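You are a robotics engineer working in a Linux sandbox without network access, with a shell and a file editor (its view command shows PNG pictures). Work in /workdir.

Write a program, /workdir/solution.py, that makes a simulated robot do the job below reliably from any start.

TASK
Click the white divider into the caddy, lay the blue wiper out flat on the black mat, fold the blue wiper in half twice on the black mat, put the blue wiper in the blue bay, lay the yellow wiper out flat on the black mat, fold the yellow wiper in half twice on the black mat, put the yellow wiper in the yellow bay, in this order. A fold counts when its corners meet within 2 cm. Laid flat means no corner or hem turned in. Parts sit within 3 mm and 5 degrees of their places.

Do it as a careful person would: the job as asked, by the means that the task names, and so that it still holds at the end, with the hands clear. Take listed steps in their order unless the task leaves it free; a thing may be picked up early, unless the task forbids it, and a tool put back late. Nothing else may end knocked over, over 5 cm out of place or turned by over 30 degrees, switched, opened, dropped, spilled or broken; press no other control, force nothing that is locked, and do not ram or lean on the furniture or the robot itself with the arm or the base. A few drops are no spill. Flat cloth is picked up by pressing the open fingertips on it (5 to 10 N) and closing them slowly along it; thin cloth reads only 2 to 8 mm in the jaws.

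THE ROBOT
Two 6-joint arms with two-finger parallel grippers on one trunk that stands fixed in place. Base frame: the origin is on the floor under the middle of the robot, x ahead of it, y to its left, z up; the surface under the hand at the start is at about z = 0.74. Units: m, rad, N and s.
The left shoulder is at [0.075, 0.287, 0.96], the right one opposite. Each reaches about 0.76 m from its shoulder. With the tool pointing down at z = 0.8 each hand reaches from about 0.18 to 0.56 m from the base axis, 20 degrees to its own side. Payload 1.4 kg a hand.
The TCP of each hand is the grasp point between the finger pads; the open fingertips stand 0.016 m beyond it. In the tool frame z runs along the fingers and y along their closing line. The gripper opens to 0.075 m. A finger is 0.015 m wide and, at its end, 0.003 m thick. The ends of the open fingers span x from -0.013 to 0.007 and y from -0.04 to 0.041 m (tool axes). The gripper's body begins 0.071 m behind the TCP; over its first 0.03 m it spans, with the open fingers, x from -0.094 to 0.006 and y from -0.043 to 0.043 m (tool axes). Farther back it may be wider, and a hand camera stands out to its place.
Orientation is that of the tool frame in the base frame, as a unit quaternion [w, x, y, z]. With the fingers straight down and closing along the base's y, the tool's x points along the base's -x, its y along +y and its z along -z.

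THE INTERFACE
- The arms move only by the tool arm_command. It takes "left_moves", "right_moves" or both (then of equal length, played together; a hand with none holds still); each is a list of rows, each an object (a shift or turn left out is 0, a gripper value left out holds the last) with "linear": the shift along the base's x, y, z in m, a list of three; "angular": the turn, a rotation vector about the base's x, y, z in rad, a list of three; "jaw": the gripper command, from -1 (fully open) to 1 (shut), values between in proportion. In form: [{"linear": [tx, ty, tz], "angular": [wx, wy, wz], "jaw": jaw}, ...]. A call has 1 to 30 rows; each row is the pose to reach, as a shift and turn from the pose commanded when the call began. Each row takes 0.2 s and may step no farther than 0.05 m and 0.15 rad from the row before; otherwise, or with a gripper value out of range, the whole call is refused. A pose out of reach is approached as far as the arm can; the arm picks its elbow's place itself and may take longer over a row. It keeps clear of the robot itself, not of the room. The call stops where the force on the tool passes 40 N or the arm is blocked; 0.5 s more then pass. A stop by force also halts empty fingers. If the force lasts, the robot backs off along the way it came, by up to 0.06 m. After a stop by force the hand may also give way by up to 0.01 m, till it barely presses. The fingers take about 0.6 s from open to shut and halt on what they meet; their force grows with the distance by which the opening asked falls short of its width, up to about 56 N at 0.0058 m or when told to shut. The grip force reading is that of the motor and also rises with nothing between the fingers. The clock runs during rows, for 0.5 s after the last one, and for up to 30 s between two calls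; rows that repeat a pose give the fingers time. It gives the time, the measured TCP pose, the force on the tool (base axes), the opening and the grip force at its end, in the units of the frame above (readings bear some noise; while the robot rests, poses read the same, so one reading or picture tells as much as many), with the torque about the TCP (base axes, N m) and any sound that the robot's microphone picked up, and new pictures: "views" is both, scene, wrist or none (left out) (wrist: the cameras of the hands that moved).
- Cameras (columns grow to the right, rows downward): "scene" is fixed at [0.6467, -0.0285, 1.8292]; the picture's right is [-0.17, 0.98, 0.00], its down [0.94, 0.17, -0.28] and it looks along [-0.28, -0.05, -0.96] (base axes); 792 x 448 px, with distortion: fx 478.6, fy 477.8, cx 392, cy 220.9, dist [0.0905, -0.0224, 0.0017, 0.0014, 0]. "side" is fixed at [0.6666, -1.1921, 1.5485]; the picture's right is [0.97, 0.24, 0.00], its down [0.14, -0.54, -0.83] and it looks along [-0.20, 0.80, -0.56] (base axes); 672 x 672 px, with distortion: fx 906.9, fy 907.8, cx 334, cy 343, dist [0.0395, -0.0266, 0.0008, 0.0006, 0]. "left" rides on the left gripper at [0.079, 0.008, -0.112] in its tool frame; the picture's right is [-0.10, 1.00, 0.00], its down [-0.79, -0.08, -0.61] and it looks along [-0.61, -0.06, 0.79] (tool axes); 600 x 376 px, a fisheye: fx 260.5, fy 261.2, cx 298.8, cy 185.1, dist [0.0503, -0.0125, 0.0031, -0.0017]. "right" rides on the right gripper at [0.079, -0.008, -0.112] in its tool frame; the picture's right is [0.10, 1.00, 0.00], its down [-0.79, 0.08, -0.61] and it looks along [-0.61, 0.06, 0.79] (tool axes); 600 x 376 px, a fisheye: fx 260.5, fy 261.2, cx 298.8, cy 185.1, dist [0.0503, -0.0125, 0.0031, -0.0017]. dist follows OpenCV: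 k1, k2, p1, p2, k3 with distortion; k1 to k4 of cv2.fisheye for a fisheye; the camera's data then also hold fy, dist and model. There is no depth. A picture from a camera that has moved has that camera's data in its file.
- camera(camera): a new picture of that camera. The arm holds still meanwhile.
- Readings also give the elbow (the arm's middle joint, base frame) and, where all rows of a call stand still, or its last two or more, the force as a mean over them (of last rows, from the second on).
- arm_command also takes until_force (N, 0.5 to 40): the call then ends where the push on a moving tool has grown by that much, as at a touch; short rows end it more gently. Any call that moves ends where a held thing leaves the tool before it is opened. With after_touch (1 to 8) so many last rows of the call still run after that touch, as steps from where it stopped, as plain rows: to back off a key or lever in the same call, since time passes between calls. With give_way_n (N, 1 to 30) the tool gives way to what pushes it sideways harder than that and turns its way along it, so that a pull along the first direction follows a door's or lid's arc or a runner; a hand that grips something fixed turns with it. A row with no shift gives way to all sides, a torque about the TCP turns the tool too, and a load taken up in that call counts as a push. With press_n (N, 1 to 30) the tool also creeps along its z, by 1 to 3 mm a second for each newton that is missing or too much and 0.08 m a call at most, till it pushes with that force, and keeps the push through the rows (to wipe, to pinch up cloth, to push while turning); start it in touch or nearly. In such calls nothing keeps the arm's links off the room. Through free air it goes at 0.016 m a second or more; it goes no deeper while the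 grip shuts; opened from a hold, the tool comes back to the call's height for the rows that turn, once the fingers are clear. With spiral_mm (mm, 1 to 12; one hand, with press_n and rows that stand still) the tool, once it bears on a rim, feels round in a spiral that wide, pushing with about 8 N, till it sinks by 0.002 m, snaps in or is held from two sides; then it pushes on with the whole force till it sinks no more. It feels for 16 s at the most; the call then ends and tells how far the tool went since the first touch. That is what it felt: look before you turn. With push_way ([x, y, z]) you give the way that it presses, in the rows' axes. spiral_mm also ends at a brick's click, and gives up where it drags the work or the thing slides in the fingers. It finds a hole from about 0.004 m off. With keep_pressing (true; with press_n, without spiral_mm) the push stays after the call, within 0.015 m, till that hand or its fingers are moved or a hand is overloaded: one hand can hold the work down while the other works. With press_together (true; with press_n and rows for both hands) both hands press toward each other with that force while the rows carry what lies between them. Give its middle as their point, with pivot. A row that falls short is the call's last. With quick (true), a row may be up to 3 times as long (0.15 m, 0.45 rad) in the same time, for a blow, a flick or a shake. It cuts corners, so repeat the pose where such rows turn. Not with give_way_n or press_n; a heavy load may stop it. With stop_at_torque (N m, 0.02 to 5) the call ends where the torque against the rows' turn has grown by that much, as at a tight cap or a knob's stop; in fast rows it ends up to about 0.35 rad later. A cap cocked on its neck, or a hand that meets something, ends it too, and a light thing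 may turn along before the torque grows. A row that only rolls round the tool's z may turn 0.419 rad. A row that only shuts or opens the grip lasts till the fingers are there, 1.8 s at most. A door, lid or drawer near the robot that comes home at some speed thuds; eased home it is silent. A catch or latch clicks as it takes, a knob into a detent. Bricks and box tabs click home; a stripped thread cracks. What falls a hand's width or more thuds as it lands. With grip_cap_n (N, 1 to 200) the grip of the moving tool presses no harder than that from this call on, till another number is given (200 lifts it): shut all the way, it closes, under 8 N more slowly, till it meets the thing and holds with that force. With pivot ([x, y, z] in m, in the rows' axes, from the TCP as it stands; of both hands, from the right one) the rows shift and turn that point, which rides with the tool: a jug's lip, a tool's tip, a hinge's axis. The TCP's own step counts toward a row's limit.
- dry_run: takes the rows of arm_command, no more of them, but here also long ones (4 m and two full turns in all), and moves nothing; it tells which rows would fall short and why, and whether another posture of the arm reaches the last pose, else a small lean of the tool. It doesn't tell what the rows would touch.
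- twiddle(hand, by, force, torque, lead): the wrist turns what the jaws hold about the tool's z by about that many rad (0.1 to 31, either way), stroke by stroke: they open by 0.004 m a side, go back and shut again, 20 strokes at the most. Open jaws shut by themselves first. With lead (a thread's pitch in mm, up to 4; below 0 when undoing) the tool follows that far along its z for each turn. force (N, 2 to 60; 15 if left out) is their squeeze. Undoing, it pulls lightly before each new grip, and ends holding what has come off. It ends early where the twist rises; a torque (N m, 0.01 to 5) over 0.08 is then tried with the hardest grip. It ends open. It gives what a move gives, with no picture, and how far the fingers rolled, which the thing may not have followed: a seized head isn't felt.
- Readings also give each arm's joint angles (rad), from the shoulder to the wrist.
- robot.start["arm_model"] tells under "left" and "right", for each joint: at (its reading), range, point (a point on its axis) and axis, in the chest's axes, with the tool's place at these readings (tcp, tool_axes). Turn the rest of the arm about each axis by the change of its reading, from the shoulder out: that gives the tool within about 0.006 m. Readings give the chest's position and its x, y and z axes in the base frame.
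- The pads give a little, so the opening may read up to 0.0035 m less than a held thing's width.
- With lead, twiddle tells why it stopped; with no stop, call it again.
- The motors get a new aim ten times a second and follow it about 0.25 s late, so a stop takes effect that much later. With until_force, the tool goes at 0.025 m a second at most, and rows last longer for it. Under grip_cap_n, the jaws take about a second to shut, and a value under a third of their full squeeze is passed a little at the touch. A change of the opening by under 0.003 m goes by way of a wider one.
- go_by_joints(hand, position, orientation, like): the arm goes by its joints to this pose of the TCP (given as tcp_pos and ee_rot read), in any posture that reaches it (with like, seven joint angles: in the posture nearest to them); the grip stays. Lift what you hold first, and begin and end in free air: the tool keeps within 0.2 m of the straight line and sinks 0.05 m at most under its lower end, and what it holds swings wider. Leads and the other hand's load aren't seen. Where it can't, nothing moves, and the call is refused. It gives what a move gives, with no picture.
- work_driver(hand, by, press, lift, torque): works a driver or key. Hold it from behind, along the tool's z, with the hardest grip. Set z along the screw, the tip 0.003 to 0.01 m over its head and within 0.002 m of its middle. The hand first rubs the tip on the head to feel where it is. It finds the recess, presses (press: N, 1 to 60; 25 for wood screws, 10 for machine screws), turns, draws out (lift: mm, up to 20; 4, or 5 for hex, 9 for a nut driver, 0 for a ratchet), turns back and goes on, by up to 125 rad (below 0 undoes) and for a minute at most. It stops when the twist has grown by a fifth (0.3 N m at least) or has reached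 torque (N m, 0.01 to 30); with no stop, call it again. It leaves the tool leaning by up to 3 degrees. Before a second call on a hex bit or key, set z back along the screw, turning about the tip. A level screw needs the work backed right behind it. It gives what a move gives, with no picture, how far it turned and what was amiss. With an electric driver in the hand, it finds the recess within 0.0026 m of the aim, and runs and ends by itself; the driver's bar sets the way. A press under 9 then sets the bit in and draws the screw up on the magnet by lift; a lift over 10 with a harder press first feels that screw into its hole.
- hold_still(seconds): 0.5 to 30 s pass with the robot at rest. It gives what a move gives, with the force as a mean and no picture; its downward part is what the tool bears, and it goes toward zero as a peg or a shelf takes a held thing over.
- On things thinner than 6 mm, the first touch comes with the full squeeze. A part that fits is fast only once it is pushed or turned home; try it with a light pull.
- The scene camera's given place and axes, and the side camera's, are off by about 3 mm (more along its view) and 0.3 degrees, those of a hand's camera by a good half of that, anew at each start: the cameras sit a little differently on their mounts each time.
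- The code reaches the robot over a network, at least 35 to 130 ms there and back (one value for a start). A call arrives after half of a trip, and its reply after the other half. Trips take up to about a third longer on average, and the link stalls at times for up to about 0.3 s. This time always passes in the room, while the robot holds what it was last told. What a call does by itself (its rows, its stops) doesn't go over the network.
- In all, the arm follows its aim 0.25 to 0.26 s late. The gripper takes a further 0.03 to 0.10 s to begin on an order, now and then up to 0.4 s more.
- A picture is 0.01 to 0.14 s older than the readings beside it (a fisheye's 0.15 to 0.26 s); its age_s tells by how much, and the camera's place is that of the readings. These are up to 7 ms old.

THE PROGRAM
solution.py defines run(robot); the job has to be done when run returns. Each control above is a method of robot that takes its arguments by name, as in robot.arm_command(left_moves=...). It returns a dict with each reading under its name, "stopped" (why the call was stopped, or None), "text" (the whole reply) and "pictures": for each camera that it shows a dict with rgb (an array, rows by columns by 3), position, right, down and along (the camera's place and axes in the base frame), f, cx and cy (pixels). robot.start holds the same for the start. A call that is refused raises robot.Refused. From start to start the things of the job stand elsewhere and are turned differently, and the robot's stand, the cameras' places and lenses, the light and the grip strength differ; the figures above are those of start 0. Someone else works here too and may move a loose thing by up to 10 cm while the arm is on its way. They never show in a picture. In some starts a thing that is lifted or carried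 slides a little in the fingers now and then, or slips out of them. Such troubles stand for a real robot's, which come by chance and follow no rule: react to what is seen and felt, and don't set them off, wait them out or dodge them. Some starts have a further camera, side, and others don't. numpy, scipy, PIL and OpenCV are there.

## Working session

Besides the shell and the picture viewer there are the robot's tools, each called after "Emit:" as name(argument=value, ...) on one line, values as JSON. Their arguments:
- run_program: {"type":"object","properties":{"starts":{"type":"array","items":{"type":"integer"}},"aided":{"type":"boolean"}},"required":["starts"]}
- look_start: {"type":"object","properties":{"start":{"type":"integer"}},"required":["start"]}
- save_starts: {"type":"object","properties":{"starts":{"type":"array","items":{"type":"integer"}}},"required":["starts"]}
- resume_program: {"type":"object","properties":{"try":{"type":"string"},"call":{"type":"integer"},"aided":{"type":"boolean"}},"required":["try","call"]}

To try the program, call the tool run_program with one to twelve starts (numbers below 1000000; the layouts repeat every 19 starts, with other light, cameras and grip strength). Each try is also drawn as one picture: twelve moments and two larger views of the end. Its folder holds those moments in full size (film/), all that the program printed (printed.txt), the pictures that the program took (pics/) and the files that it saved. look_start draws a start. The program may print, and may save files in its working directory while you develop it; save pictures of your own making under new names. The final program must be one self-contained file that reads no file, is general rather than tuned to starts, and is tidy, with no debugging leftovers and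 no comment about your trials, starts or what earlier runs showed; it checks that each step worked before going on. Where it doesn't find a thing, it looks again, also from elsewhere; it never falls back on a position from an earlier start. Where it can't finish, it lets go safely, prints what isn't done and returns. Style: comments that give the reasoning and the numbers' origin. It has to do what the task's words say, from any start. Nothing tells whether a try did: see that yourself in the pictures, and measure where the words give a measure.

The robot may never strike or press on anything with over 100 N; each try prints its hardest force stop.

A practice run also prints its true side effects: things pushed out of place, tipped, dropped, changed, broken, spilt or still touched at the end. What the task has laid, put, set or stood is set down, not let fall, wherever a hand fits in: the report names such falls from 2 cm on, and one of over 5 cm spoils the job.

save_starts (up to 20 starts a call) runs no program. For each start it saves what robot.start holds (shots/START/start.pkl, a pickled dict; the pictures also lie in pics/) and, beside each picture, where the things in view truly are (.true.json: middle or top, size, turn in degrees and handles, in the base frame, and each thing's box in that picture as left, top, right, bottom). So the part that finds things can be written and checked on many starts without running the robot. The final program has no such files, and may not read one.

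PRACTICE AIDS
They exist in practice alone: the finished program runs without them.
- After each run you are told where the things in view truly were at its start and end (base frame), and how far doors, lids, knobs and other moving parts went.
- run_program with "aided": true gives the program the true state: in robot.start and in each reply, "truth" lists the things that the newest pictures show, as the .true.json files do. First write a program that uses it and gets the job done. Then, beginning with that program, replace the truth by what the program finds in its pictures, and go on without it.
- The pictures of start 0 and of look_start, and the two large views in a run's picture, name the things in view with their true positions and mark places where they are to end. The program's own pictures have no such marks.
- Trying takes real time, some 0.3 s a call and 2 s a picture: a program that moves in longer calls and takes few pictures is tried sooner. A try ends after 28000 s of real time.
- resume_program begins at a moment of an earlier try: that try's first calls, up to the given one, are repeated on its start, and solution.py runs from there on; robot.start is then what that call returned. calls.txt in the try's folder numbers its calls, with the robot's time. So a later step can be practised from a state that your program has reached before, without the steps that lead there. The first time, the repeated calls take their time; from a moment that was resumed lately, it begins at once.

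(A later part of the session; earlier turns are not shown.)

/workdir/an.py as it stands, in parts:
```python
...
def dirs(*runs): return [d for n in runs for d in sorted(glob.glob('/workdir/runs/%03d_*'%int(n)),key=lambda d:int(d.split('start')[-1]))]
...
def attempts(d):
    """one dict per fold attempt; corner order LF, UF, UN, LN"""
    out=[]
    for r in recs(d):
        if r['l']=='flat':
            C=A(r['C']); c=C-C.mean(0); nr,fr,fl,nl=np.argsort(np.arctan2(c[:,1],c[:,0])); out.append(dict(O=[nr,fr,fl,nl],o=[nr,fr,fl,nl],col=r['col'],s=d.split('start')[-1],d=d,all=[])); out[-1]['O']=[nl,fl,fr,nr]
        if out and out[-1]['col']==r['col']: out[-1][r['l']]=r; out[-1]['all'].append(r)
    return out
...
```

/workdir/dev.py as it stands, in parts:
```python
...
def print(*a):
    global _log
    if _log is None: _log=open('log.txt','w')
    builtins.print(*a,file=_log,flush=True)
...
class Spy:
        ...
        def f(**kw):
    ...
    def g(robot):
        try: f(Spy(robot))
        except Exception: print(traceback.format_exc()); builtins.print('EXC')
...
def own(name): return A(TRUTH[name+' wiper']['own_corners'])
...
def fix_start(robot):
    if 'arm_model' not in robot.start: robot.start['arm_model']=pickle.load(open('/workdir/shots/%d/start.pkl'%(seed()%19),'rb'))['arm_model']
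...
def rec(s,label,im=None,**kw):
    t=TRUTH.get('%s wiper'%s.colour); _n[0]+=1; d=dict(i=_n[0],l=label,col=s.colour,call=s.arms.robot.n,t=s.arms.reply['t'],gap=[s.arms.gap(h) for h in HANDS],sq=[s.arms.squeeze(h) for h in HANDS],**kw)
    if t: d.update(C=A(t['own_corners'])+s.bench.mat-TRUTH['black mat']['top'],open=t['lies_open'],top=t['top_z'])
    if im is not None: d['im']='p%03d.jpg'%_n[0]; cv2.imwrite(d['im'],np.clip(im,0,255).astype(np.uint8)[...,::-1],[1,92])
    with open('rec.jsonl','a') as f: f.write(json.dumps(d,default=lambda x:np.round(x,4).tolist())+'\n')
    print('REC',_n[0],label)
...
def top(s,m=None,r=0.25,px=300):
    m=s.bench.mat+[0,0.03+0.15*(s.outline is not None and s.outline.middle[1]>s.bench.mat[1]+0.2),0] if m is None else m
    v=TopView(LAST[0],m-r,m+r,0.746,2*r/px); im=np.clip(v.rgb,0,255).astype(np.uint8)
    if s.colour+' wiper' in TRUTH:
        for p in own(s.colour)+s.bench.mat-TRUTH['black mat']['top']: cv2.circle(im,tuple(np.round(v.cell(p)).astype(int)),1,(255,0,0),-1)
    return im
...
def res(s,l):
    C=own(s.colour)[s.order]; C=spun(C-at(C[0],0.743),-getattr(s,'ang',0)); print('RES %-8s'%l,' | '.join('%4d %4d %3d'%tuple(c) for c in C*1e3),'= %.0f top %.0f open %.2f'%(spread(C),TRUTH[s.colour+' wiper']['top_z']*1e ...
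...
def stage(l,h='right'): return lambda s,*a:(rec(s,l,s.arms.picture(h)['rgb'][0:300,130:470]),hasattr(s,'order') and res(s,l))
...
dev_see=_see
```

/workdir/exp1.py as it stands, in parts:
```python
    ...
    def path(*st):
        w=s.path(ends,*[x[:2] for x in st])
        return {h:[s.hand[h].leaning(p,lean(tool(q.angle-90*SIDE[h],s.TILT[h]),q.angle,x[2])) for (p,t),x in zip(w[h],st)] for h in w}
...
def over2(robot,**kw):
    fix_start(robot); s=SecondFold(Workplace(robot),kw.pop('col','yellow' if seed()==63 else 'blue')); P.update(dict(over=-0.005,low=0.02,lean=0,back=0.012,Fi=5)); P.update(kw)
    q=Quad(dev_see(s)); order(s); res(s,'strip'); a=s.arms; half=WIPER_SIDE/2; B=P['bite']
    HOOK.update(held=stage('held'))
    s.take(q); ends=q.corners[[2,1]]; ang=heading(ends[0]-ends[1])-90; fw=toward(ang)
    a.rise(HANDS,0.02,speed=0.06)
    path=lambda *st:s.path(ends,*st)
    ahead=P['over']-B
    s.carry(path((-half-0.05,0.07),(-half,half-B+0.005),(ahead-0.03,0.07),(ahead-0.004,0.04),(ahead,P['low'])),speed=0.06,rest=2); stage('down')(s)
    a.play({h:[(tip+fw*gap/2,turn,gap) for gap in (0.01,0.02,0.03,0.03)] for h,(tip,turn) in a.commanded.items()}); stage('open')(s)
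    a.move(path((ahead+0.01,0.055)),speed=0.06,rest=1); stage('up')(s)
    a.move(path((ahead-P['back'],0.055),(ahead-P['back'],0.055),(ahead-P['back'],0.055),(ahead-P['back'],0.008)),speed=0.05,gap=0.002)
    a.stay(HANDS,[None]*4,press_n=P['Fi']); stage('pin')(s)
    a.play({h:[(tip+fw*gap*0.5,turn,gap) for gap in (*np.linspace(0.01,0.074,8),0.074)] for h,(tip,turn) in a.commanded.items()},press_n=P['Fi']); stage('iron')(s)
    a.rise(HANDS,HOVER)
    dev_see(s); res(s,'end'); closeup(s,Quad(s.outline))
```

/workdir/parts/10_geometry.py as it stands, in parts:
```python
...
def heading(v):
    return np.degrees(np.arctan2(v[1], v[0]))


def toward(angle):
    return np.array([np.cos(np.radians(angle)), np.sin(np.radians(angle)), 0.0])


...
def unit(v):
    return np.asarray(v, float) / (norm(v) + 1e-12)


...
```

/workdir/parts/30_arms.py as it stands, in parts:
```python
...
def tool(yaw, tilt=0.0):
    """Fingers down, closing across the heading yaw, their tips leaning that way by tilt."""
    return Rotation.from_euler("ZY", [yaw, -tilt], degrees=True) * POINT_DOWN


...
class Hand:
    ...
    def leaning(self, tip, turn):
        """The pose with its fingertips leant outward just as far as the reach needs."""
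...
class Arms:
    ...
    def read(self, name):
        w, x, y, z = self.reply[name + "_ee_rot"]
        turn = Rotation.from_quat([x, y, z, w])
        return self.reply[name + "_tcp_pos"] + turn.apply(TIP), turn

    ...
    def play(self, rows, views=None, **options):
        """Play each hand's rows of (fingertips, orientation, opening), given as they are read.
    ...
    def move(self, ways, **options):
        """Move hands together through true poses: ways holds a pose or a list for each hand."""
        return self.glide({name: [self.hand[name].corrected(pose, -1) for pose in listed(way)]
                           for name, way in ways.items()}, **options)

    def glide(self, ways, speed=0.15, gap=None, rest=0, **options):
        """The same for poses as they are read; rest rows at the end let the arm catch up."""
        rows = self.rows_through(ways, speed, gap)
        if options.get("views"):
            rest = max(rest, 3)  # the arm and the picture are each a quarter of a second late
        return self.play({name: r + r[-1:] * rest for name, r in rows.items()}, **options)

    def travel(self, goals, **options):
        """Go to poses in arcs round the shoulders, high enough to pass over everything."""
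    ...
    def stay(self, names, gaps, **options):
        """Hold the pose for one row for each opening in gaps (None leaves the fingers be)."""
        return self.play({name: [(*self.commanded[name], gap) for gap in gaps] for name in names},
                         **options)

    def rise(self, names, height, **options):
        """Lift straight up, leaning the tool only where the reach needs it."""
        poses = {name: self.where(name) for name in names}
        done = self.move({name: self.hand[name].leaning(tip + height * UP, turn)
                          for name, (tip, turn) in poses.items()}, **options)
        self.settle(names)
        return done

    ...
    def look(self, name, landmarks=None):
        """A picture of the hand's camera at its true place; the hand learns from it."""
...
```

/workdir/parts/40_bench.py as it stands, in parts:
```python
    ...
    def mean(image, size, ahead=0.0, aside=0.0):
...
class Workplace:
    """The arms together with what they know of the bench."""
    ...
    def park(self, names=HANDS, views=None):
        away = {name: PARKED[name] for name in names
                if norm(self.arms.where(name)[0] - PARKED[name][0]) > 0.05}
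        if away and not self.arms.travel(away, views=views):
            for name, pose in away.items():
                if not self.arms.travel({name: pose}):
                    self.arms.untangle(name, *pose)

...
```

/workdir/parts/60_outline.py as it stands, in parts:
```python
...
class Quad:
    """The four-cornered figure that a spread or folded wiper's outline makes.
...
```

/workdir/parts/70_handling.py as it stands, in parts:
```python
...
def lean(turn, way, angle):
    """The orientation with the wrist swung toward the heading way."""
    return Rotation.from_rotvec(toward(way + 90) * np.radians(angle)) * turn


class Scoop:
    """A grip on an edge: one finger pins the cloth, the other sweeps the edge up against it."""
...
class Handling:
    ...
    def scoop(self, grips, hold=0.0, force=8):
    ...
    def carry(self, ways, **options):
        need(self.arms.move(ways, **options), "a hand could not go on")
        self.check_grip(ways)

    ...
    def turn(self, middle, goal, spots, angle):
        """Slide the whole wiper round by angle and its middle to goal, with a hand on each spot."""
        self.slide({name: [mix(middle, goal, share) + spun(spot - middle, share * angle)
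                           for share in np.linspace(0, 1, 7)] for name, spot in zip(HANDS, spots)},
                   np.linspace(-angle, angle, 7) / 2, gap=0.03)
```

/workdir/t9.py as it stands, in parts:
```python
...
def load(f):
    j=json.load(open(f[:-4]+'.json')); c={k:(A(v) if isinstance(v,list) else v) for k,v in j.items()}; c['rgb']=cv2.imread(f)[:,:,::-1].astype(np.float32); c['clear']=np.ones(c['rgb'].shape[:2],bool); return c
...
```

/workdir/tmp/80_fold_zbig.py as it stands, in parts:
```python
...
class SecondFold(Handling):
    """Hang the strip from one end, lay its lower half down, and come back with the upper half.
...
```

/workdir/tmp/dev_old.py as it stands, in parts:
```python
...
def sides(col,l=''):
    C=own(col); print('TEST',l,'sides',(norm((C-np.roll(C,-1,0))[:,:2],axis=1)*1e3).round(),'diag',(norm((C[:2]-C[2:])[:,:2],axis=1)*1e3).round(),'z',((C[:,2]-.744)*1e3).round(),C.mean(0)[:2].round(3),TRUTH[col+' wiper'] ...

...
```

View /workdir/tmp/a.png

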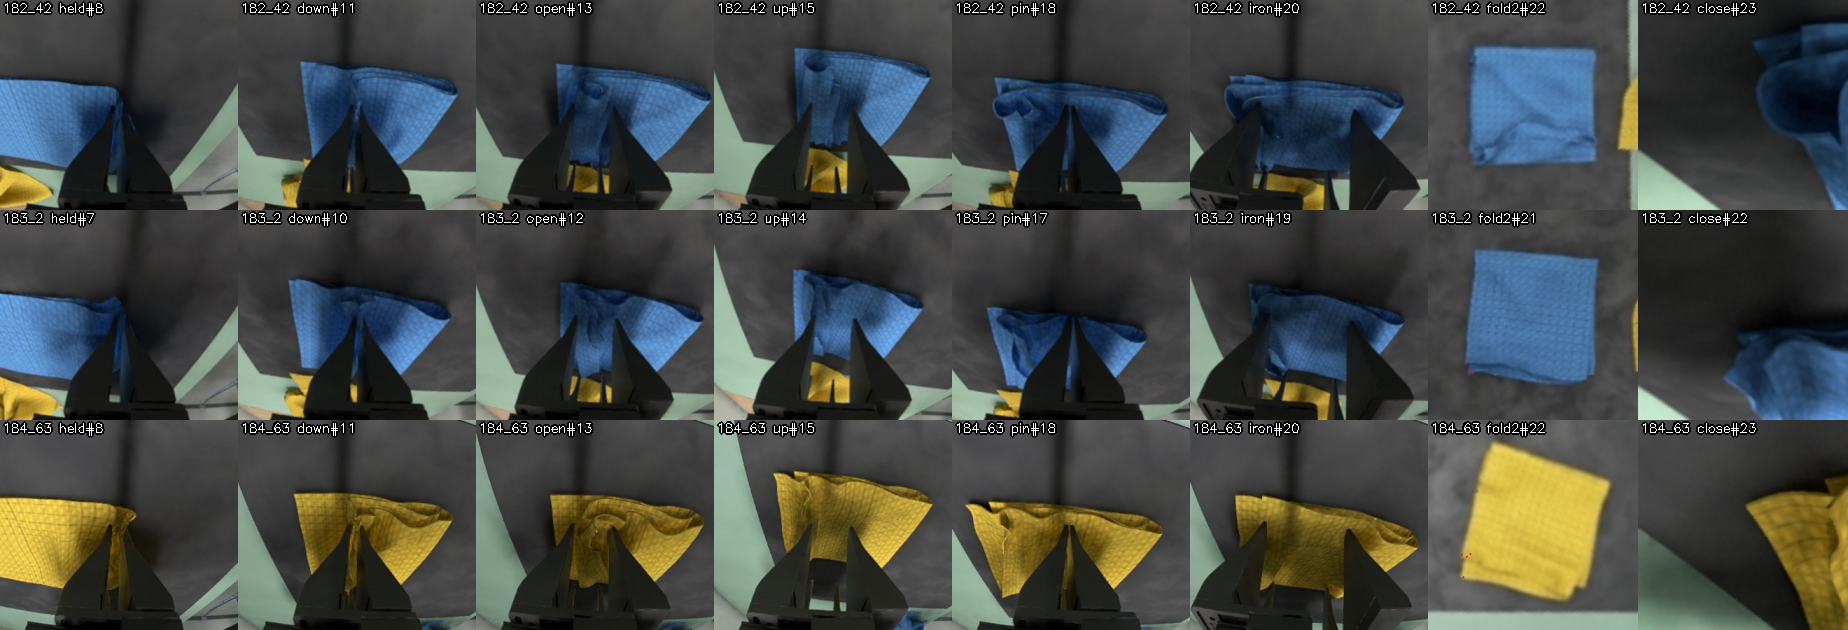

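```bash
cd /workdir && python3 an.py table 164; python3 - <<'E'
import sys; sys.path.insert(0,'.')
from an import *
for d in dirs(164):
    for a in attempts(d):
        if 'fold1' in a: print(a['s'],a['col'][0],a['fold1']['call'],np.round(np.mean(a['fold1']['Q'],0)[:2],3),end=' ; ')
import pickle,json
print()
for i in range(19):
    T={t['name']:t for t in (lambda j:j if isinstance(j,list) else j.get('things',j))(json.load(open(glob.glob('shots/%d/pics/*scene.true.json'%i)[0])))}
    print(i,T['black mat']['top'][:2],end='; ')
E
```

```text
23:46:06
start  shear | d far,near e far,near | G ruck,held | end UF UN LN (lat) spread top | sides | stowed
 100b@62  -4  -1 | -3  -2  -3  -3 |  4  13 |-15 -11  -3 ( -6   3   7) = 18 26 |142 149 145 143 | 19  19
 100y@186 -8  -6 |-21 -16 -42  -6
 100y@272  1   8 | -4   5 -10   4 | 13  20 |-16 -26 -13 (-13 -11 -18) = 29 26 |148 142 141 144 | 30  20
 102b@45 -11 -14 | -9  -7  -4  -4 | 12  14 |-19  -5   0 (  3  18  24) = 28 25 |146 162 148 139 | 18  39  34
 102y@155 -7   3 | -2   1   0   2 |  9  13 |  2 -41  -1 (  7  30   9) = 56 26 |132 150 143 146 | 65  66  15
 103b@55 -13  -2 |-18 -12 -26  -3 | 15  33 |-39 -21 -16 (-25 -14  -8) = 46 31 |162 149 150 139 | 37  38  36
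 103y@156  7   9 |  4   9  -3   0 |  5  12 | -1  -4  14 ( -3   4   9) = 21 16 |154 150 140 140 | 19  37
 105b@69  -7  -5 | -6  -6   0  -1 |  2  10 |-14 -33 -27 (  0 -23 -18) = 40 18 |162 141 143 135 | 41  42  45
 105y@154 18  16 |  5   9  -4   3 |  6   7 |  1 -22 -14 ( -4  39  58) = 64 24 |111 168 140 137 | 56  54
 106b@59   6   6 |  1   3  -3  -7 |  5  25 |-15 -20  -1 ( -8 -12   2) = 24 30 |154 144 142 145 | 41  42  41
 106y@158  2  -1 | -7  -6  -7  17 |  3   6 |-17 -18 -18 (-13  12  -8) = 29 27 |155 159 141 142 | 23  30
 109b@45 -15 -15 |-10  -7   2  -3 |  4  13 |-17 -36 -30 ( -3 -21 -17) = 41 21 |158 144 139 138 | 44  69  56
 109y@133 -2  -6 | -8  -4  13  12 |  5  11 |-16 -22 -14 ( 12   2  -6) = 22 26 |148 145 131 146 | 49  38
 110b@65  -9  -7 | -6  -3  -1   2 |  8  24 |-28 -24 -16 ( -8  -5  -2) = 29 28 |167 145 138 146 | 28  31  31  22
 110y@160 -9 -17 | -5 -13   0 -16 | -4   3 |-19 -20 -17 ( -5 -11   5) = 26 23 |153 147 143 149 | 42  28
100 b 72 [ 0.377 -0.072] ; 100 y 196 [ 0.424 -0.04 ] ; 100 y 282 [ 0.421 -0.029] ; 102 b 55 [ 0.422 -0.03 ] ; 102 y 166 [ 0.419 -0.03 ] ; 103 b 66 [ 0.424 -0.027] ; 103 y 167 [ 0.424 -0.029] ; 105 b 79 [ 0.366 -0.104] ; 105 y 164 [ 0.423 -0.103] ; 106 b 70 [ 0.42  -0.024] ; 106 y 168 [ 0.42 -0.03] ; 109 b 56 [ 0.422 -0.031] ; 109 y 144 [ 0.426 -0.029] ; 110 b 75 [0.421 0.019] ; 110 y 171 [0.421 0.019] ; 
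0 [0.47, -0.09]; 1 [0.52, 0.01]; 2 [0.47, -0.09]; 3 [0.42, -0.14]; 4 [0.47, -0.14]; 5 [0.42, -0.04]; 6 [0.42, 0.06]; 7 [0.47, -0.04]; 8 [0.47, -0.04]; 9 [0.42, -0.04]; 10 [0.42, -0.14]; 11 [0.42, 0.01]; 12 [0.47, -0.09]; 13 [0.47, -0.14]; 14 [0.47, 0.01]; 15 [0.47, 0.06]; 16 [0.52, 0.01]; 17 [0.47, -0.04]; 18 [0.52, 0.01]; 
```

```bash
cd /workdir && cat >> exp1.py <<'E'
def yorder(s):
    C=own(s.colour); i=np.argsort(-C[:,1]); f,n=i[:2],i[2:]; s.order=[*f[np.argsort(-C[f,2])],*n[np.argsort(C[n,2])]]; s.ang=90
def clampfold(robot,col='blue',**kw):
    fix_start(robot); s=SecondFold(Workplace(robot),col); a=s.arms; P.update(dict(lam=45,up=0.06,dep=0.016,u0=0.068,u1=0.088,over=0.0,endlean=35)); P.update(kw)
    q=Quad(dev_see(s)); yorder(s); s.ang=q.angle+90; res(s,'strip'); rec(s,'strip',top(s,q.middle,0.17)); R,L=s.hand['right'],s.hand['left']
    u,v=toward(q.angle),toward(q.angle+90); c0,c1,c2,c3=[at(c,MAT_Z) for c in q.corners]; e=unit(c1-c0)
    pin=c0+0.05*v+0.028*u+PLY*UP; g=Scoop(pin,q.angle+180,q.angle-90,38)
    s.scoop({'left':g}); s.carry({'left':[(pin+0.008*u+0.03*UP,g.shut[1]),(pin+0.028*u+P['up']*UP,g.shut[1])]},speed=0.05); stage('raised','left')(s)
    gap=0.035; turn=R.leaning(c0+0.09*e,lean(tool(q.angle),q.angle-90,P['lam']))[1]; n=turn.apply([0,1,0]); n=n*np.sign(n[2])
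    pose=lambda x,y,z,g=gap:(c0+x*e+y*v+z*UP+n*g/2,turn)
    a.travel({'right':(c0+P['u0']*e-0.05*v+0.07*UP,tool(q.angle))},gap=gap); a.move({'right':pose(P['u0'],-0.03,0.04)},views='wrist'); a.look('right')
    a.move({'right':[pose(P['u0'],-0.02,0.005),pose(P['u0'],P['dep'],0.005)]},speed=0.04,rest=1); stage('under')(s)
    a.move({'right':pose(P['u1'],P['dep'],0.01)},speed=0.03,rest=1); stage('slid')(s)
    a.move({'right':[pose(P['u1'],P['dep'],0.01,0.02)]},gap=0.02); t,r=a.commanded['right']
    a.play({'right':[(t-n*(0.02-x)/2,r,x) for x in (0.01,0,0,0)]}); stage('shut')(s); print('RES gap',a.gap('right'))
    a.move({'left':[(pin+0.008*u+0.03*UP,g.shut[1]),(pin+0.006*UP,g.shut[1])]},speed=0.05); t,r=a.commanded['left']
    a.play({'left':[(t-u*x/2,r,x) for x in (0.015,0.03,0.045,0.045)]}); a.rise(['left'],0.07); s.work.park(['left']); stage('alone')(s)
    S=c0+P['u1']*e; E=c2+unit(c3-c2)*(q.sides[0]-P['u1']); ang=heading(c2-c3); w=unit(E-S); D=P['dep']-P['over']; Ln=norm(E-S)
    def path(*st): return {'right':[R.leaning(S+w*y+z*UP,lean(tool(mix(q.angle,ang,y/Ln)),q.angle+90,l)) for y,z,l in st]}
    s.carry(path((0.035,0.05,-40),(0.08,0.10,-25),(0.14,0.118,0)),speed=0.07,rest=2); stage('half')(s)
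    s.carry(path((0.2,0.095,15),(Ln-D-0.02,0.05,30),(Ln-D,0.014,P['endlean'])),speed=0.06,rest=2); stage('down')(s)
    t,r=a.commanded['right']; a.stay(['right'],[0.01,0.014,0.014]); a.glide({'right':(t+0.03*w+0.015*UP,r)},speed=0.04); a.rise(['right'],0.06)
    dev_see(s); res(s,'end'); rec(s,'end',top(s,s.outline.middle,0.12))
E
cat > solution.py <<'E'
import sys; sys.path.insert(0,'/workdir')
from exp1 import *
@guard
def run(robot): clampfold(robot)
E
```

```text
(no output)
```

Emit:
resume_program(try="164_start106", call=70, aided=true)

```text
start 106: the program ran to its end; ended at 266 s after 23 calls; force stops 0; side effects: none; picture: runs/185_start106/film.png
truly, at the start (base frame, m): white divider middle [0.37, -0.22, 0.771], turned 0.0 degrees; blue wiper middle [0.295, 0.321, 0.76], its own corners [[0.241, 0.409, 0.741], [0.261, 0.308, 0.741], [0.294, 0.225, 0.741], [0.361, 0.392, 0.743]], 31% lying open; black mat top [0.42, 0.01, 0.743], turned -90.0 degrees; blue bay top [0.306, -0.36, 0.744], turned -90.0 degrees; yellow wiper middle [0.557, 0.359, 0.758], its own corners [[0.553, 0.424, 0.742], [0.609, 0.351, 0.741], [0.625, 0.281, 0.741], [0.429, 0.354, 0.741]], 32% lying open; yellow bay top [0.494, -0.36, 0.744], turned -90.0 degrees; wiper caddy middle [0.4, -0.36, 0.758], turned -90.0 degrees
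truly, at the end (base frame, m): white divider middle [0.4, -0.36, 0.775], turned -90.0 degrees; blue wiper middle [0.421, -0.03, 0.747], its own corners [[0.474, 0.113, 0.744], [0.479, -0.17, 0.752], [0.489, -0.168, 0.751], [0.475, 0.114, 0.754]], 48% lying open; black mat top [0.42, 0.01, 0.743], turned -90.0 degrees; blue bay top [0.306, -0.36, 0.744], turned -90.0 degrees; yellow wiper middle [0.557, 0.359, 0.758], its own corners [[0.553, 0.424, 0.742], [0.609, 0.351, 0.741], [0.625, 0.281, 0.741], [0.429, 0.354, 0.741]], 32% lying open; yellow bay top [0.494, -0.36, 0.744], turned -90.0 degrees; wiper caddy middle [0.4, -0.36, 0.758], turned -90.0 degrees
EXC
```

```bash
cd /workdir && ./res 185; grep '>>' runs/185*/log.txt; python3 an.py runs 185 . 330
```

```text
185_start106
         ~^^^^^^^^^^^^
RES strip       0    0  11 |   -1    3   1 | -285    9  13 | -282   -1  14 = 286 top 14 open 0.51
RES raised      0    0  11 |    0    1   1 | -282    0  12 | -282   -9  13 = 283 top 62 open 0.43
RES under       0    0  11 |    0    1   1 | -282    0  12 | -282   -9  13 = 283 top 62 open 0.43
RES slid        0    0  11 |    0    1   1 | -282    0  12 | -282   -9  13 = 283 top 62 open 0.43
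RES shut        0    0  11 |    0    1   1 | -282    0  12 | -282   -9  13 = 283 top 63 open 0.43
RES gap 0.0001
RES alone       0    0  11 |    0    1   1 | -284   -3   9 | -282  -13   8 = 284 top 26 open 0.48
    raise Trouble(otherwise)
dev.Trouble: it is not in the fingers
23:51:07
23:51:07
```

View /workdir/tmp/a.png

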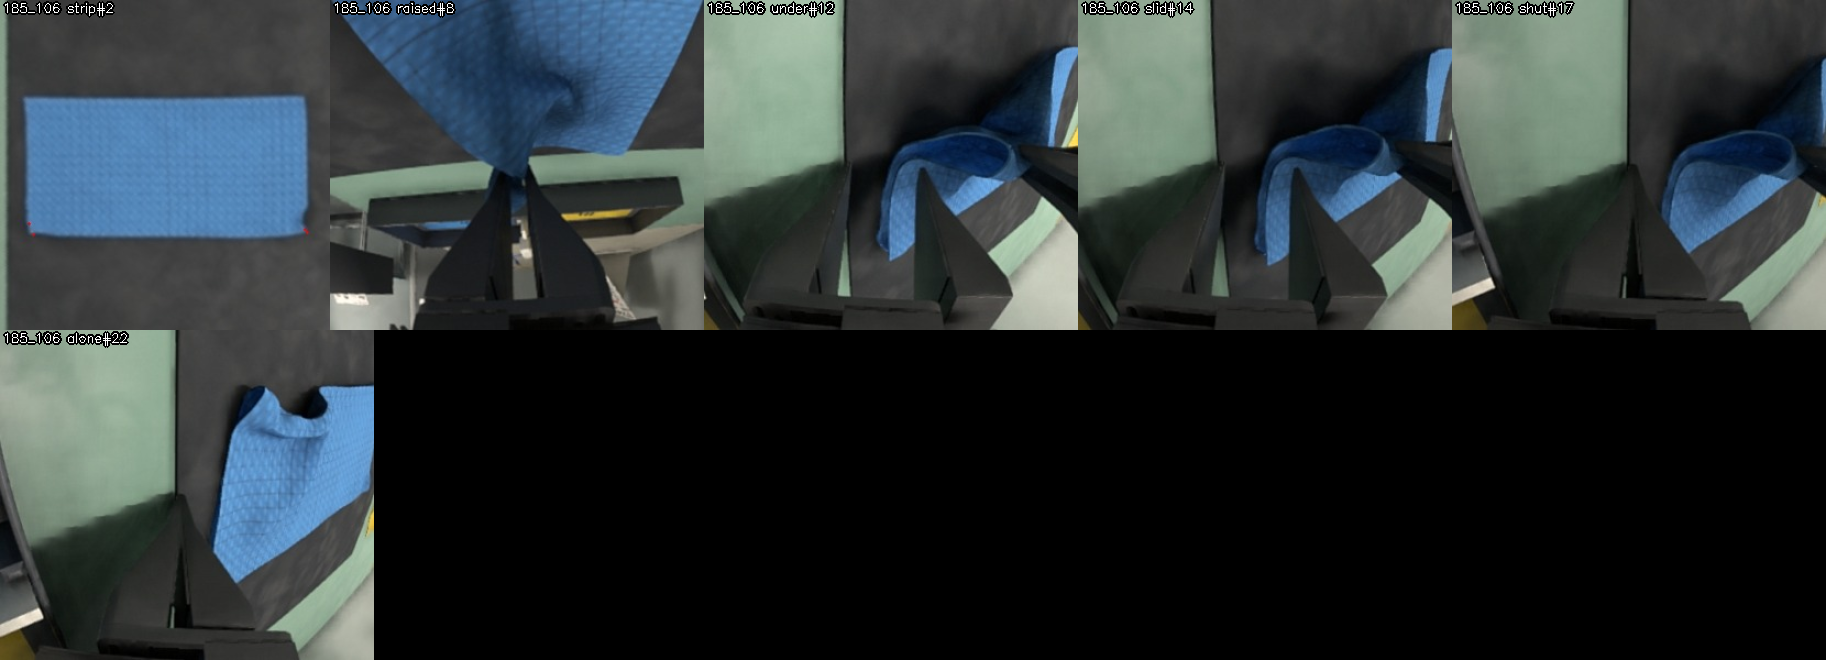

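```bash
cd /workdir && grep -v '^RE' runs/185*/log.txt | cut -c1-140 | head -24
```

```text
#3 d/scoop/touch/travel/glide t230(+12.9) | l [0.3518, -0.1069, 0.8253] F[1.51, -1.94, -0.37] gap 40.0 g0
   look l [ 1.1  0.2 -0.2] [-0.3  5.1 -7. ] change [ 1.1  0.2 -0.2] [-0.3  5.1 -7. ] sd 1.2
TEST still 0.0 0.0
#4 lampfold/scoop/touch/glide t231(+1.8) | l [0.3583, -0.1139, 0.7666] F[-0.2, -0.7, 2.4] gap 40.0 g0
#5 clampfold/scoop/touch/stay t233(+1.4) | l [0.3581, -0.1152, 0.7649] F[-2.44, 3.54, 8.11] gap 40.0 g0
#6 clampfold/scoop t234(+1.8) | l [0.3763, -0.1221, 0.7652] F[-3.0, 1.9, 8.6] gap 8.0 g27
#7 clampfold/carry/glide t237(+2.2) | l [0.4042, -0.103, 0.8115] F[-0.5, -0.3, -0.9] gap 8.0 g28
#9 clampfold/travel/glide t241(+4.1) | r [0.4133, -0.2209, 0.8316] F[-1.8, -0.1, 0.3] gap 34.4 g0
#10 clampfold/glide t243(+2.6) | r [0.4134, -0.1979, 0.806] F[-1.96, 0.44, 0.61] gap 34.4 g0
   look r [-1.9  2.1 -0.9] [ 1.2  6.1 -0.4] change [-1.9  2.1 -0.9] [ 1.2  6.1 -0.4] sd 0.4
#11 clampfold/glide t246(+2.8) | r [0.4107, -0.1791, 0.7684] F[1.7, -24.8, 23.6] gap 35.3 g2
#13 clampfold/glide t248(+1.7) | r [0.4146, -0.1793, 0.7697] F[-6.5, -18.4, 11.3] gap 35.4 g4
#15 clampfold/glide t249(+1.4) | r [0.414, -0.1852, 0.7648] F[-3.8, -17.0, 14.1] gap 21.1 g3
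#16 clampfold t251(+1.4) | r [0.4133, -0.1938, 0.7577] F[-6.37, -20.01, 16.23] gap 0.1 g44
#18 clampfold/glide t253(+2.2) | l [0.3801, -0.1071, 0.7658] F[-1.0, 2.4, 7.8] gap 8.0 g28
#19 clampfold t254(+1.4) | l [0.3676, -0.1104, 0.7665] F[4.4, -1.2, 1.6] gap 44.8 g0
#20 clampfold/rise/glide t256(+1.2) | l [0.3664, -0.101, 0.8259] F[1.0, 0.1, -2.7] gap 45.1 g0
#21 lampfold/park/travel/glide t262(+6.2) | l [0.1124, 0.5711, 0.9518] F[-0.75, -2.43, -0.68] gap 45.1 g0
#23 clampfold/carry/glide t266(+3.9) | r [0.4334, -0.0332, 0.8755] F[-2.75, -1.61, 0.26] gap 0.1 g44
Traceback (most recent call last):
  File "/workdir/dev.py", line 36, in g
    try: f(Spy(robot))
         ~^^^^^^^^^^^^
  File "solution.py", line 4, in run
```

```bash
cd /workdir && python3 - <<'E'
s=open('exp1.py').read()
s=s.replace("pin=c0+0.05*v+0.028*u","pin=c0+0.022*v+0.028*u").replace("[pose(P['u0'],-0.02,0.005),pose(P['u0'],P['dep'],0.005)]","[pose(P['u0'],-0.02,0.011),pose(P['u0'],P['dep'],0.011)]").replace("P['dep'],0.01)","P['dep'],0.013)").replace("P['dep'],0.01,0.02","P['dep'],0.013,0.02")
open('exp1.py','w').write(s)
E
```

```text
(no output)
```

Emit:
resume_program(try="164_start106", call=70, aided=true)

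```text
start 106: the program ran to its end; ended at 286 s after 32 calls; force stops 0; side effects: none; picture: runs/186_start106/film.png
truly, at the start (base frame, m): white divider middle [0.37, -0.22, 0.771], turned 0.0 degrees; blue wiper middle [0.295, 0.321, 0.76], its own corners [[0.241, 0.409, 0.741], [0.261, 0.308, 0.741], [0.294, 0.225, 0.741], [0.361, 0.392, 0.743]], 31% lying open; black mat top [0.42, 0.01, 0.743], turned -90.0 degrees; blue bay top [0.306, -0.36, 0.744], turned -90.0 degrees; yellow wiper middle [0.557, 0.359, 0.758], its own corners [[0.553, 0.424, 0.742], [0.609, 0.351, 0.741], [0.625, 0.281, 0.741], [0.429, 0.354, 0.741]], 32% lying open; yellow bay top [0.494, -0.36, 0.744], turned -90.0 degrees; wiper caddy middle [0.4, -0.36, 0.758], turned -90.0 degrees
truly, at the end (base frame, m): white divider middle [0.4, -0.36, 0.775], turned -90.0 degrees; blue wiper middle [0.427, 0.034, 0.751], its own corners [[0.474, 0.11, 0.744], [0.496, 0.098, 0.744], [0.487, -0.01, 0.767], [0.476, 0.111, 0.752]], 27% lying open; black mat top [0.42, 0.01, 0.743], turned -90.0 degrees; blue bay top [0.306, -0.36, 0.744], turned -90.0 degrees; yellow wiper middle [0.557, 0.359, 0.758], its own corners [[0.553, 0.424, 0.742], [0.609, 0.351, 0.741], [0.625, 0.281, 0.741], [0.429, 0.354, 0.741]], 32% lying open; yellow bay top [0.494, -0.36, 0.744], turned -90.0 degrees; wiper caddy middle [0.4, -0.36, 0.758], turned -90.0 degrees
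```

```bash
cd /workdir && ./res 186; grep '>>' runs/186*/log.txt; python3 an.py runs 186 . 250
```

```text
186_start106
RES strip       0    0  11 |   -1    3   1 | -285    9  13 | -282   -1  14 = 286 top 14 open 0.51
RES raised      0    0  11 |    0    1   1 | -281   -6  12 | -281  -10  14 = 282 top 69 open 0.43
RES under       0    0  11 |    0    1   1 | -277    0  19 | -278   -4  27 = 279 top 67 open 0.44
RES slid        0    0  11 |    0    1   1 | -277   -5  15 | -276   -6  25 = 277 top 68 open 0.43
RES shut        0    0  11 |    0    1   1 | -276   -5  15 | -276   -9  26 = 277 top 68 open 0.43
RES gap 0.0023
RES alone       0    0  11 |    0    1   1 | -278   -6  14 | -279  -11  21 = 279 top 23 open 0.48
RES half        0    0  11 |    0    1   1 | -120   -6 101 | -146    3   5 = 156 top 130 open 0.30
RES down        0    0  14 |    0    0   1 |   -6  -18  16 | -112  -13  22 = 116 top 35 open 0.26
RES end         0    0   9 |    0    2   1 |  -13  -19   1 | -121  -10  24 = 123 top 28 open 0.27
23:53:38
      >> right hand out of reach, approached as far as the arm can: row 4 (row 4: the arm can't take that pose from this posture; short by 0.006 m and 0.0 rad)
23:53:38
```

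View /workdir/tmp/a.png

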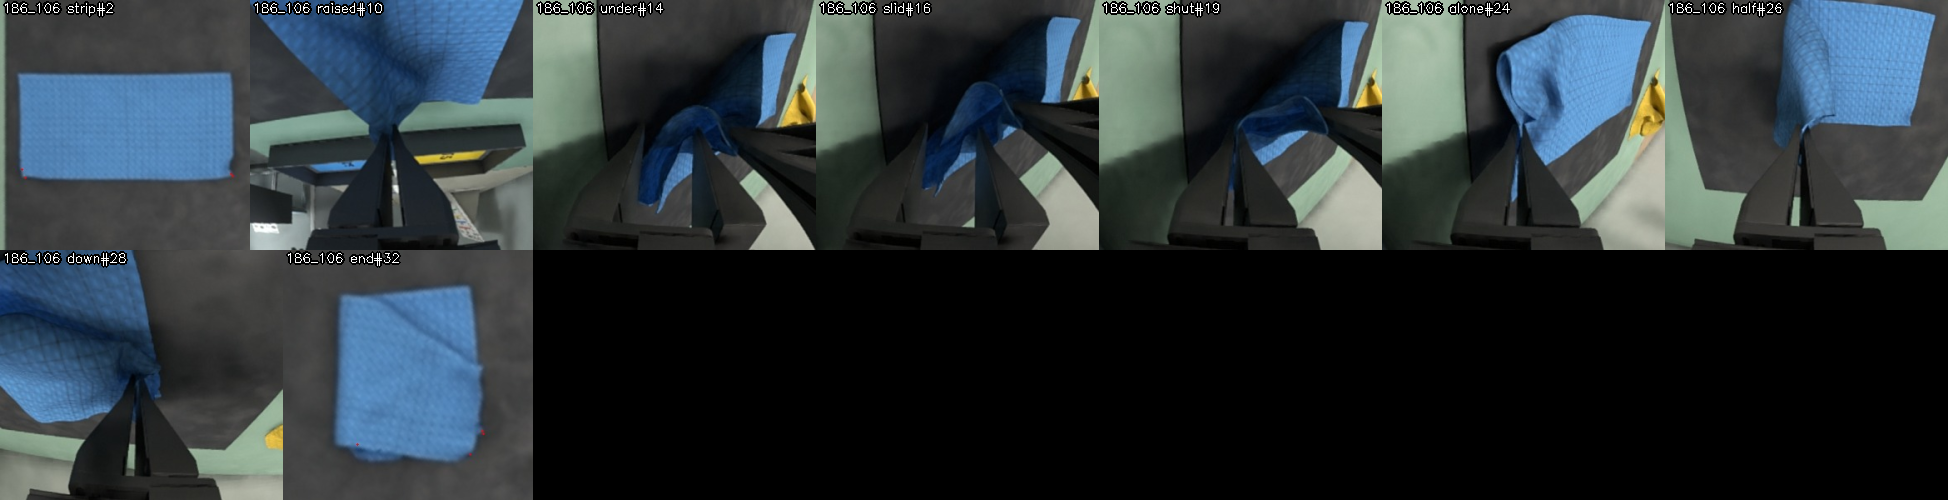

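```bash
cd /workdir && python3 an.py runs 186 'under|shut|alone|half' 420;  grep -v '^RE' runs/186*/log.txt | cut -c1-120 | sed -n 9,22p
```

```text
23:53:44
#9 clampfold/carry/glide t238(+2.2) | l [0.405, -0.1322, 0.8143] F[-2.6, 2.0, 0.6] gap 2.6 g18
#11 clampfold/travel/glide t242(+4.0) | r [0.4132, -0.2193, 0.831] F[-0.2, 0.2, 0.3] gap 34.4 g0
#12 clampfold/glide t244(+2.6) | r [0.4136, -0.1985, 0.8064] F[0.07, 0.11, 0.83] gap 34.4 g0
   look r [-1.8  2.1 -0.9] [ 1.3  5.8 -0. ] change [-1.8  2.1 -0.9] [ 1.3  5.8 -0. ] sd 0.4
#13 clampfold/glide t247(+2.7) | r [0.4116, -0.1611, 0.7752] F[1.4, -2.4, -0.9] gap 34.6 g0
#15 clampfold/glide t249(+1.7) | r [0.4317, -0.159, 0.7778] F[-2.3, -0.2, 1.5] gap 35.0 g0
#17 clampfold/glide t250(+1.4) | r [0.4317, -0.1638, 0.772] F[0.8, -0.5, -0.1] gap 19.7 g0
#18 clampfold t252(+1.4) | r [0.4314, -0.1698, 0.7679] F[0.55, 0.59, 0.67] gap 2.3 g18
#20 clampfold/glide t254(+2.1) | l [0.3838, -0.1388, 0.7668] F[1.5, 1.7, 3.7] gap 2.6 g18
#21 clampfold t255(+1.3) | l [0.3674, -0.1398, 0.7672] F[4.2, -0.7, 3.8] gap 45.2 g0
#22 clampfold/rise/glide t256(+1.2) | l [0.3674, -0.1311, 0.8269] F[3.3, -4.7, -0.5] gap 45.5 g0
#23 lampfold/park/travel/glide t263(+6.4) | l [0.1106, 0.5731, 0.9479] F[-0.75, -1.72, -0.91] gap 45.5 g0
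#25 clampfold/carry/glide t266(+3.7) | r [0.4341, -0.0333, 0.8736] F[-2.63, -1.57, -0.06] gap 2.3 g18
#27 clampfold/carry/glide t271(+4.3) | r [0.4274, 0.0986, 0.7692] F[-2.15, -3.2, 3.05] gap 2.3 g19
```

View /workdir/tmp/a.png

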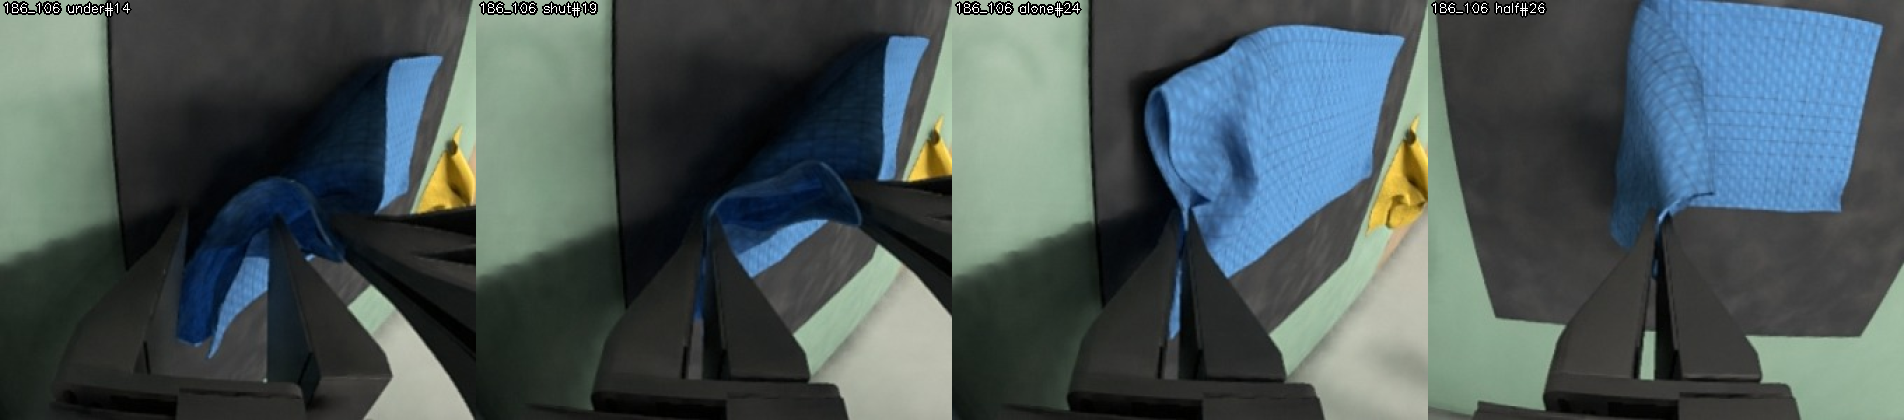

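```bash
cd /workdir && python3 - <<'E'
s=open('exp1.py').read()
s=s.replace("""    a.move(path((ahead-P['back'],0.055),""","""    s.INSET={'left':0.014,'right':0.014}
    a.move(path((ahead-P['back'],0.055),""")
open('exp1.py','w').write(s)
E
cat > solution.py <<'E'
import sys; sys.path.insert(0,'/workdir')
from exp1 import *
@guard
def run(robot): over2(robot,over=-0.018,back=-0.02)
E
```

```text
(no output)
```

Emit:
resume_program(try="159_start42", call=78, aided=true)

```text
start 42: the program ran to its end; ended at 299 s after 23 calls; force stops 0; side effects: none; picture: runs/187_start42/film.png
truly, at the start (base frame, m): white divider middle [0.428, -0.382, 0.771], turned -3.0 degrees; blue wiper middle [0.319, 0.212, 0.76], its own corners [[0.259, 0.302, 0.741], [0.279, 0.21, 0.741], [0.308, 0.121, 0.741], [0.396, 0.278, 0.743]], 29% lying open; black mat top [0.47, -0.14, 0.743], turned -90.0 degrees; blue bay top [0.356, -0.51, 0.744], turned -90.0 degrees; yellow wiper middle [0.588, 0.162, 0.758], its own corners [[0.612, 0.222, 0.743], [0.636, 0.136, 0.741], [0.6, 0.046, 0.745], [0.488, 0.24, 0.741]], 32% lying open; yellow bay top [0.544, -0.51, 0.744], turned -90.0 degrees; wiper caddy middle [0.45, -0.51, 0.758], turned -90.0 degrees
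truly, at the end (base frame, m): white divider middle [0.45, -0.51, 0.775], turned -90.0 degrees; blue wiper middle [0.51, -0.053, 0.748], its own corners [[0.58, -0.122, 0.744], [0.537, -0.099, 0.756], [0.519, -0.112, 0.751], [0.569, -0.124, 0.745]], 24% lying open; black mat top [0.47, -0.14, 0.743], turned -90.0 degrees; blue bay top [0.356, -0.51, 0.744], turned -90.0 degrees; yellow wiper middle [0.588, 0.162, 0.758], its own corners [[0.612, 0.222, 0.743], [0.636, 0.136, 0.741], [0.6, 0.046, 0.745], [0.488, 0.24, 0.741]], 32% lying open; yellow bay top [0.544, -0.51, 0.744], turned -90.0 degrees; folded blue t-shirt middle [0.452, 0.751, 0.769], turned -89.0 degrees; folded blue t-shirt middle [0.46, 0.742, 0.749], turned -91.0 degrees
```

Emit:
resume_program(try="160_start2", call=102, aided=true)

```text
start 2: the program ran to its end; ended at 362 s after 23 calls; force stops 0; side effects: none; picture: runs/188_start2/film.png
truly, at the start (base frame, m): white divider middle [0.424, -0.333, 0.771], turned 2.0 degrees; blue wiper middle [0.321, 0.248, 0.762], its own corners [[0.276, 0.338, 0.741], [0.282, 0.236, 0.741], [0.331, 0.142, 0.741], [0.39, 0.315, 0.743]], 30% lying open; black mat top [0.47, -0.09, 0.743], turned -90.0 degrees; blue bay top [0.356, -0.46, 0.744], turned -90.0 degrees; yellow wiper middle [0.576, 0.195, 0.758], its own corners [[0.566, 0.26, 0.741], [0.625, 0.181, 0.741], [0.621, 0.081, 0.744], [0.458, 0.233, 0.741]], 33% lying open; yellow bay top [0.544, -0.46, 0.744], turned -90.0 degrees; wiper caddy middle [0.45, -0.46, 0.758], turned -90.0 degrees
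truly, at the end (base frame, m): white divider middle [0.45, -0.46, 0.775], turned -90.0 degrees; blue wiper middle [0.523, -0.038, 0.748], its own corners [[0.601, -0.101, 0.744], [0.559, -0.109, 0.766], [0.591, -0.101, 0.756], [0.596, -0.104, 0.747]], 27% lying open; black mat top [0.47, -0.09, 0.743], turned -90.0 degrees; blue bay top [0.356, -0.46, 0.744], turned -90.0 degrees; yellow wiper middle [0.576, 0.195, 0.758], its own corners [[0.566, 0.26, 0.741], [0.625, 0.181, 0.741], [0.621, 0.081, 0.744], [0.458, 0.233, 0.741]], 33% lying open; yellow bay top [0.544, -0.46, 0.744], turned -90.0 degrees; wiper caddy middle [0.45, -0.46, 0.758], turned -90.0 degrees; folded blue t-shirt middle [0.452, 0.801, 0.769], turned -89.0 degrees
```

Emit:
resume_program(try="158_start63", call=75, aided=true)

```text
start 63: the program ran to its end; ended at 280 s after 23 calls; force stops 0; side effects: none; picture: runs/189_start63/film.png
truly, at the start (base frame, m): white divider middle [0.374, -0.18, 0.771], turned 0.0 degrees; blue wiper middle [0.258, 0.406, 0.758], its own corners [[0.194, 0.498, 0.741], [0.236, 0.398, 0.741], [0.264, 0.302, 0.741], [0.332, 0.482, 0.743]], 32% lying open; black mat top [0.42, 0.06, 0.743], turned -90.0 degrees; blue bay top [0.306, -0.31, 0.744], turned -90.0 degrees; yellow wiper middle [0.522, 0.423, 0.757], its own corners [[0.493, 0.494, 0.741], [0.582, 0.436, 0.741], [0.597, 0.344, 0.741], [0.404, 0.427, 0.741]], 34% lying open; yellow bay top [0.494, -0.31, 0.744], turned -90.0 degrees; wiper caddy middle [0.4, -0.31, 0.758], turned -90.0 degrees
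truly, at the end (base frame, m): white divider middle [0.4, -0.31, 0.775], turned -90.0 degrees; blue wiper middle [0.258, 0.406, 0.758], its own corners [[0.194, 0.498, 0.741], [0.236, 0.398, 0.741], [0.264, 0.302, 0.741], [0.333, 0.481, 0.743]], 32% lying open; black mat top [0.42, 0.06, 0.743], turned -90.0 degrees; blue bay top [0.306, -0.31, 0.744], turned -90.0 degrees; yellow wiper middle [0.51, -0.001, 0.748], its own corners [[0.575, -0.073, 0.75], [0.516, -0.069, 0.767], [0.502, -0.069, 0.755], [0.572, -0.069, 0.746]], 25% lying open; yellow bay top [0.494, -0.31, 0.744], turned -90.0 degrees; wiper caddy middle [0.4, -0.31, 0.758], turned -90.0 degrees
```

```bash
cd /workdir && ./res 187 188 189 | grep -v 'strip\|open  '; python3 an.py runs 187,188,189 'down|up|pin|iron|fold2|close' 230
```

```text
187_start42
RES held        0    0   3 |   12   -1   1 | -226    9   7 | -225   21   7 = 239 top 30 open 0.42
RES down        0    0   3 |   13   -1   1 |  -49    7  27 |  -47   18  28 = 70 top 51 open 0.24
RES up          0    0   3 |   12   -1   1 |  -40    8   9 |  -31   20  17 = 55 top 26 open 0.24
RES pin         0    0   3 |   11    3   1 |  -45    9   7 |  -32   24   6 = 58 top 23 open 0.24
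RES iron        0    0   2 |   11    2   1 |  -49   10   6 |  -33   25   4 = 62 top 23 open 0.24
RES end         0    0   2 |   11    2   1 |  -49   11   8 |  -31   24  13 = 62 top 21 open 0.24
188_start2
RES held        0    0   2 |    6    3   1 | -237   16   3 | -238   13  11 = 244 top 29 open 0.43
RES down        0    0   2 |    6    3   1 |  -64    8  17 |  -64    5  24 = 75 top 43 open 0.26
RES up          0    0   3 |    5    2   1 |  -46   -1  20 |  -44    5  18 = 55 top 21 open 0.26
RES pin         0    0   7 |    5    3   1 |  -50   -1   2 |  -38    1  18 = 56 top 20 open 0.26
RES iron        0    0   2 |    5    2   1 |  -42   -6  15 |   -7    2   4 = 51 top 22 open 0.27
RES end         0    0   4 |    5    2   1 |  -36   -5  23 |   -5    2  13 = 48 top 23 open 0.27
189_start63
RES held        0    0   7 |   -2    4   4 | -228   21  10 | -225   31  32 = 230 top 32 open 0.42
RES down        0    0   8 |   -3    3   4 |  -67   11  28 |  -64   21  49 = 80 top 49 open 0.25
RES up          0    0   8 |   -3    3   4 |  -65    0  16 |  -58    4  36 = 66 top 36 open 0.25
RES pin         0    0   7 |   -3    4   3 |  -73    2  11 |  -58    2  16 = 74 top 19 open 0.25
RES iron        0    0   7 |   -2    2   3 |  -73    3  11 |  -58    3  16 = 74 top 21 open 0.25
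RES end         0    0   7 |   -3    3   3 |  -72    3  12 |  -58    3  24 = 73 top 25 open 0.25
23:58:47
23:58:48
```

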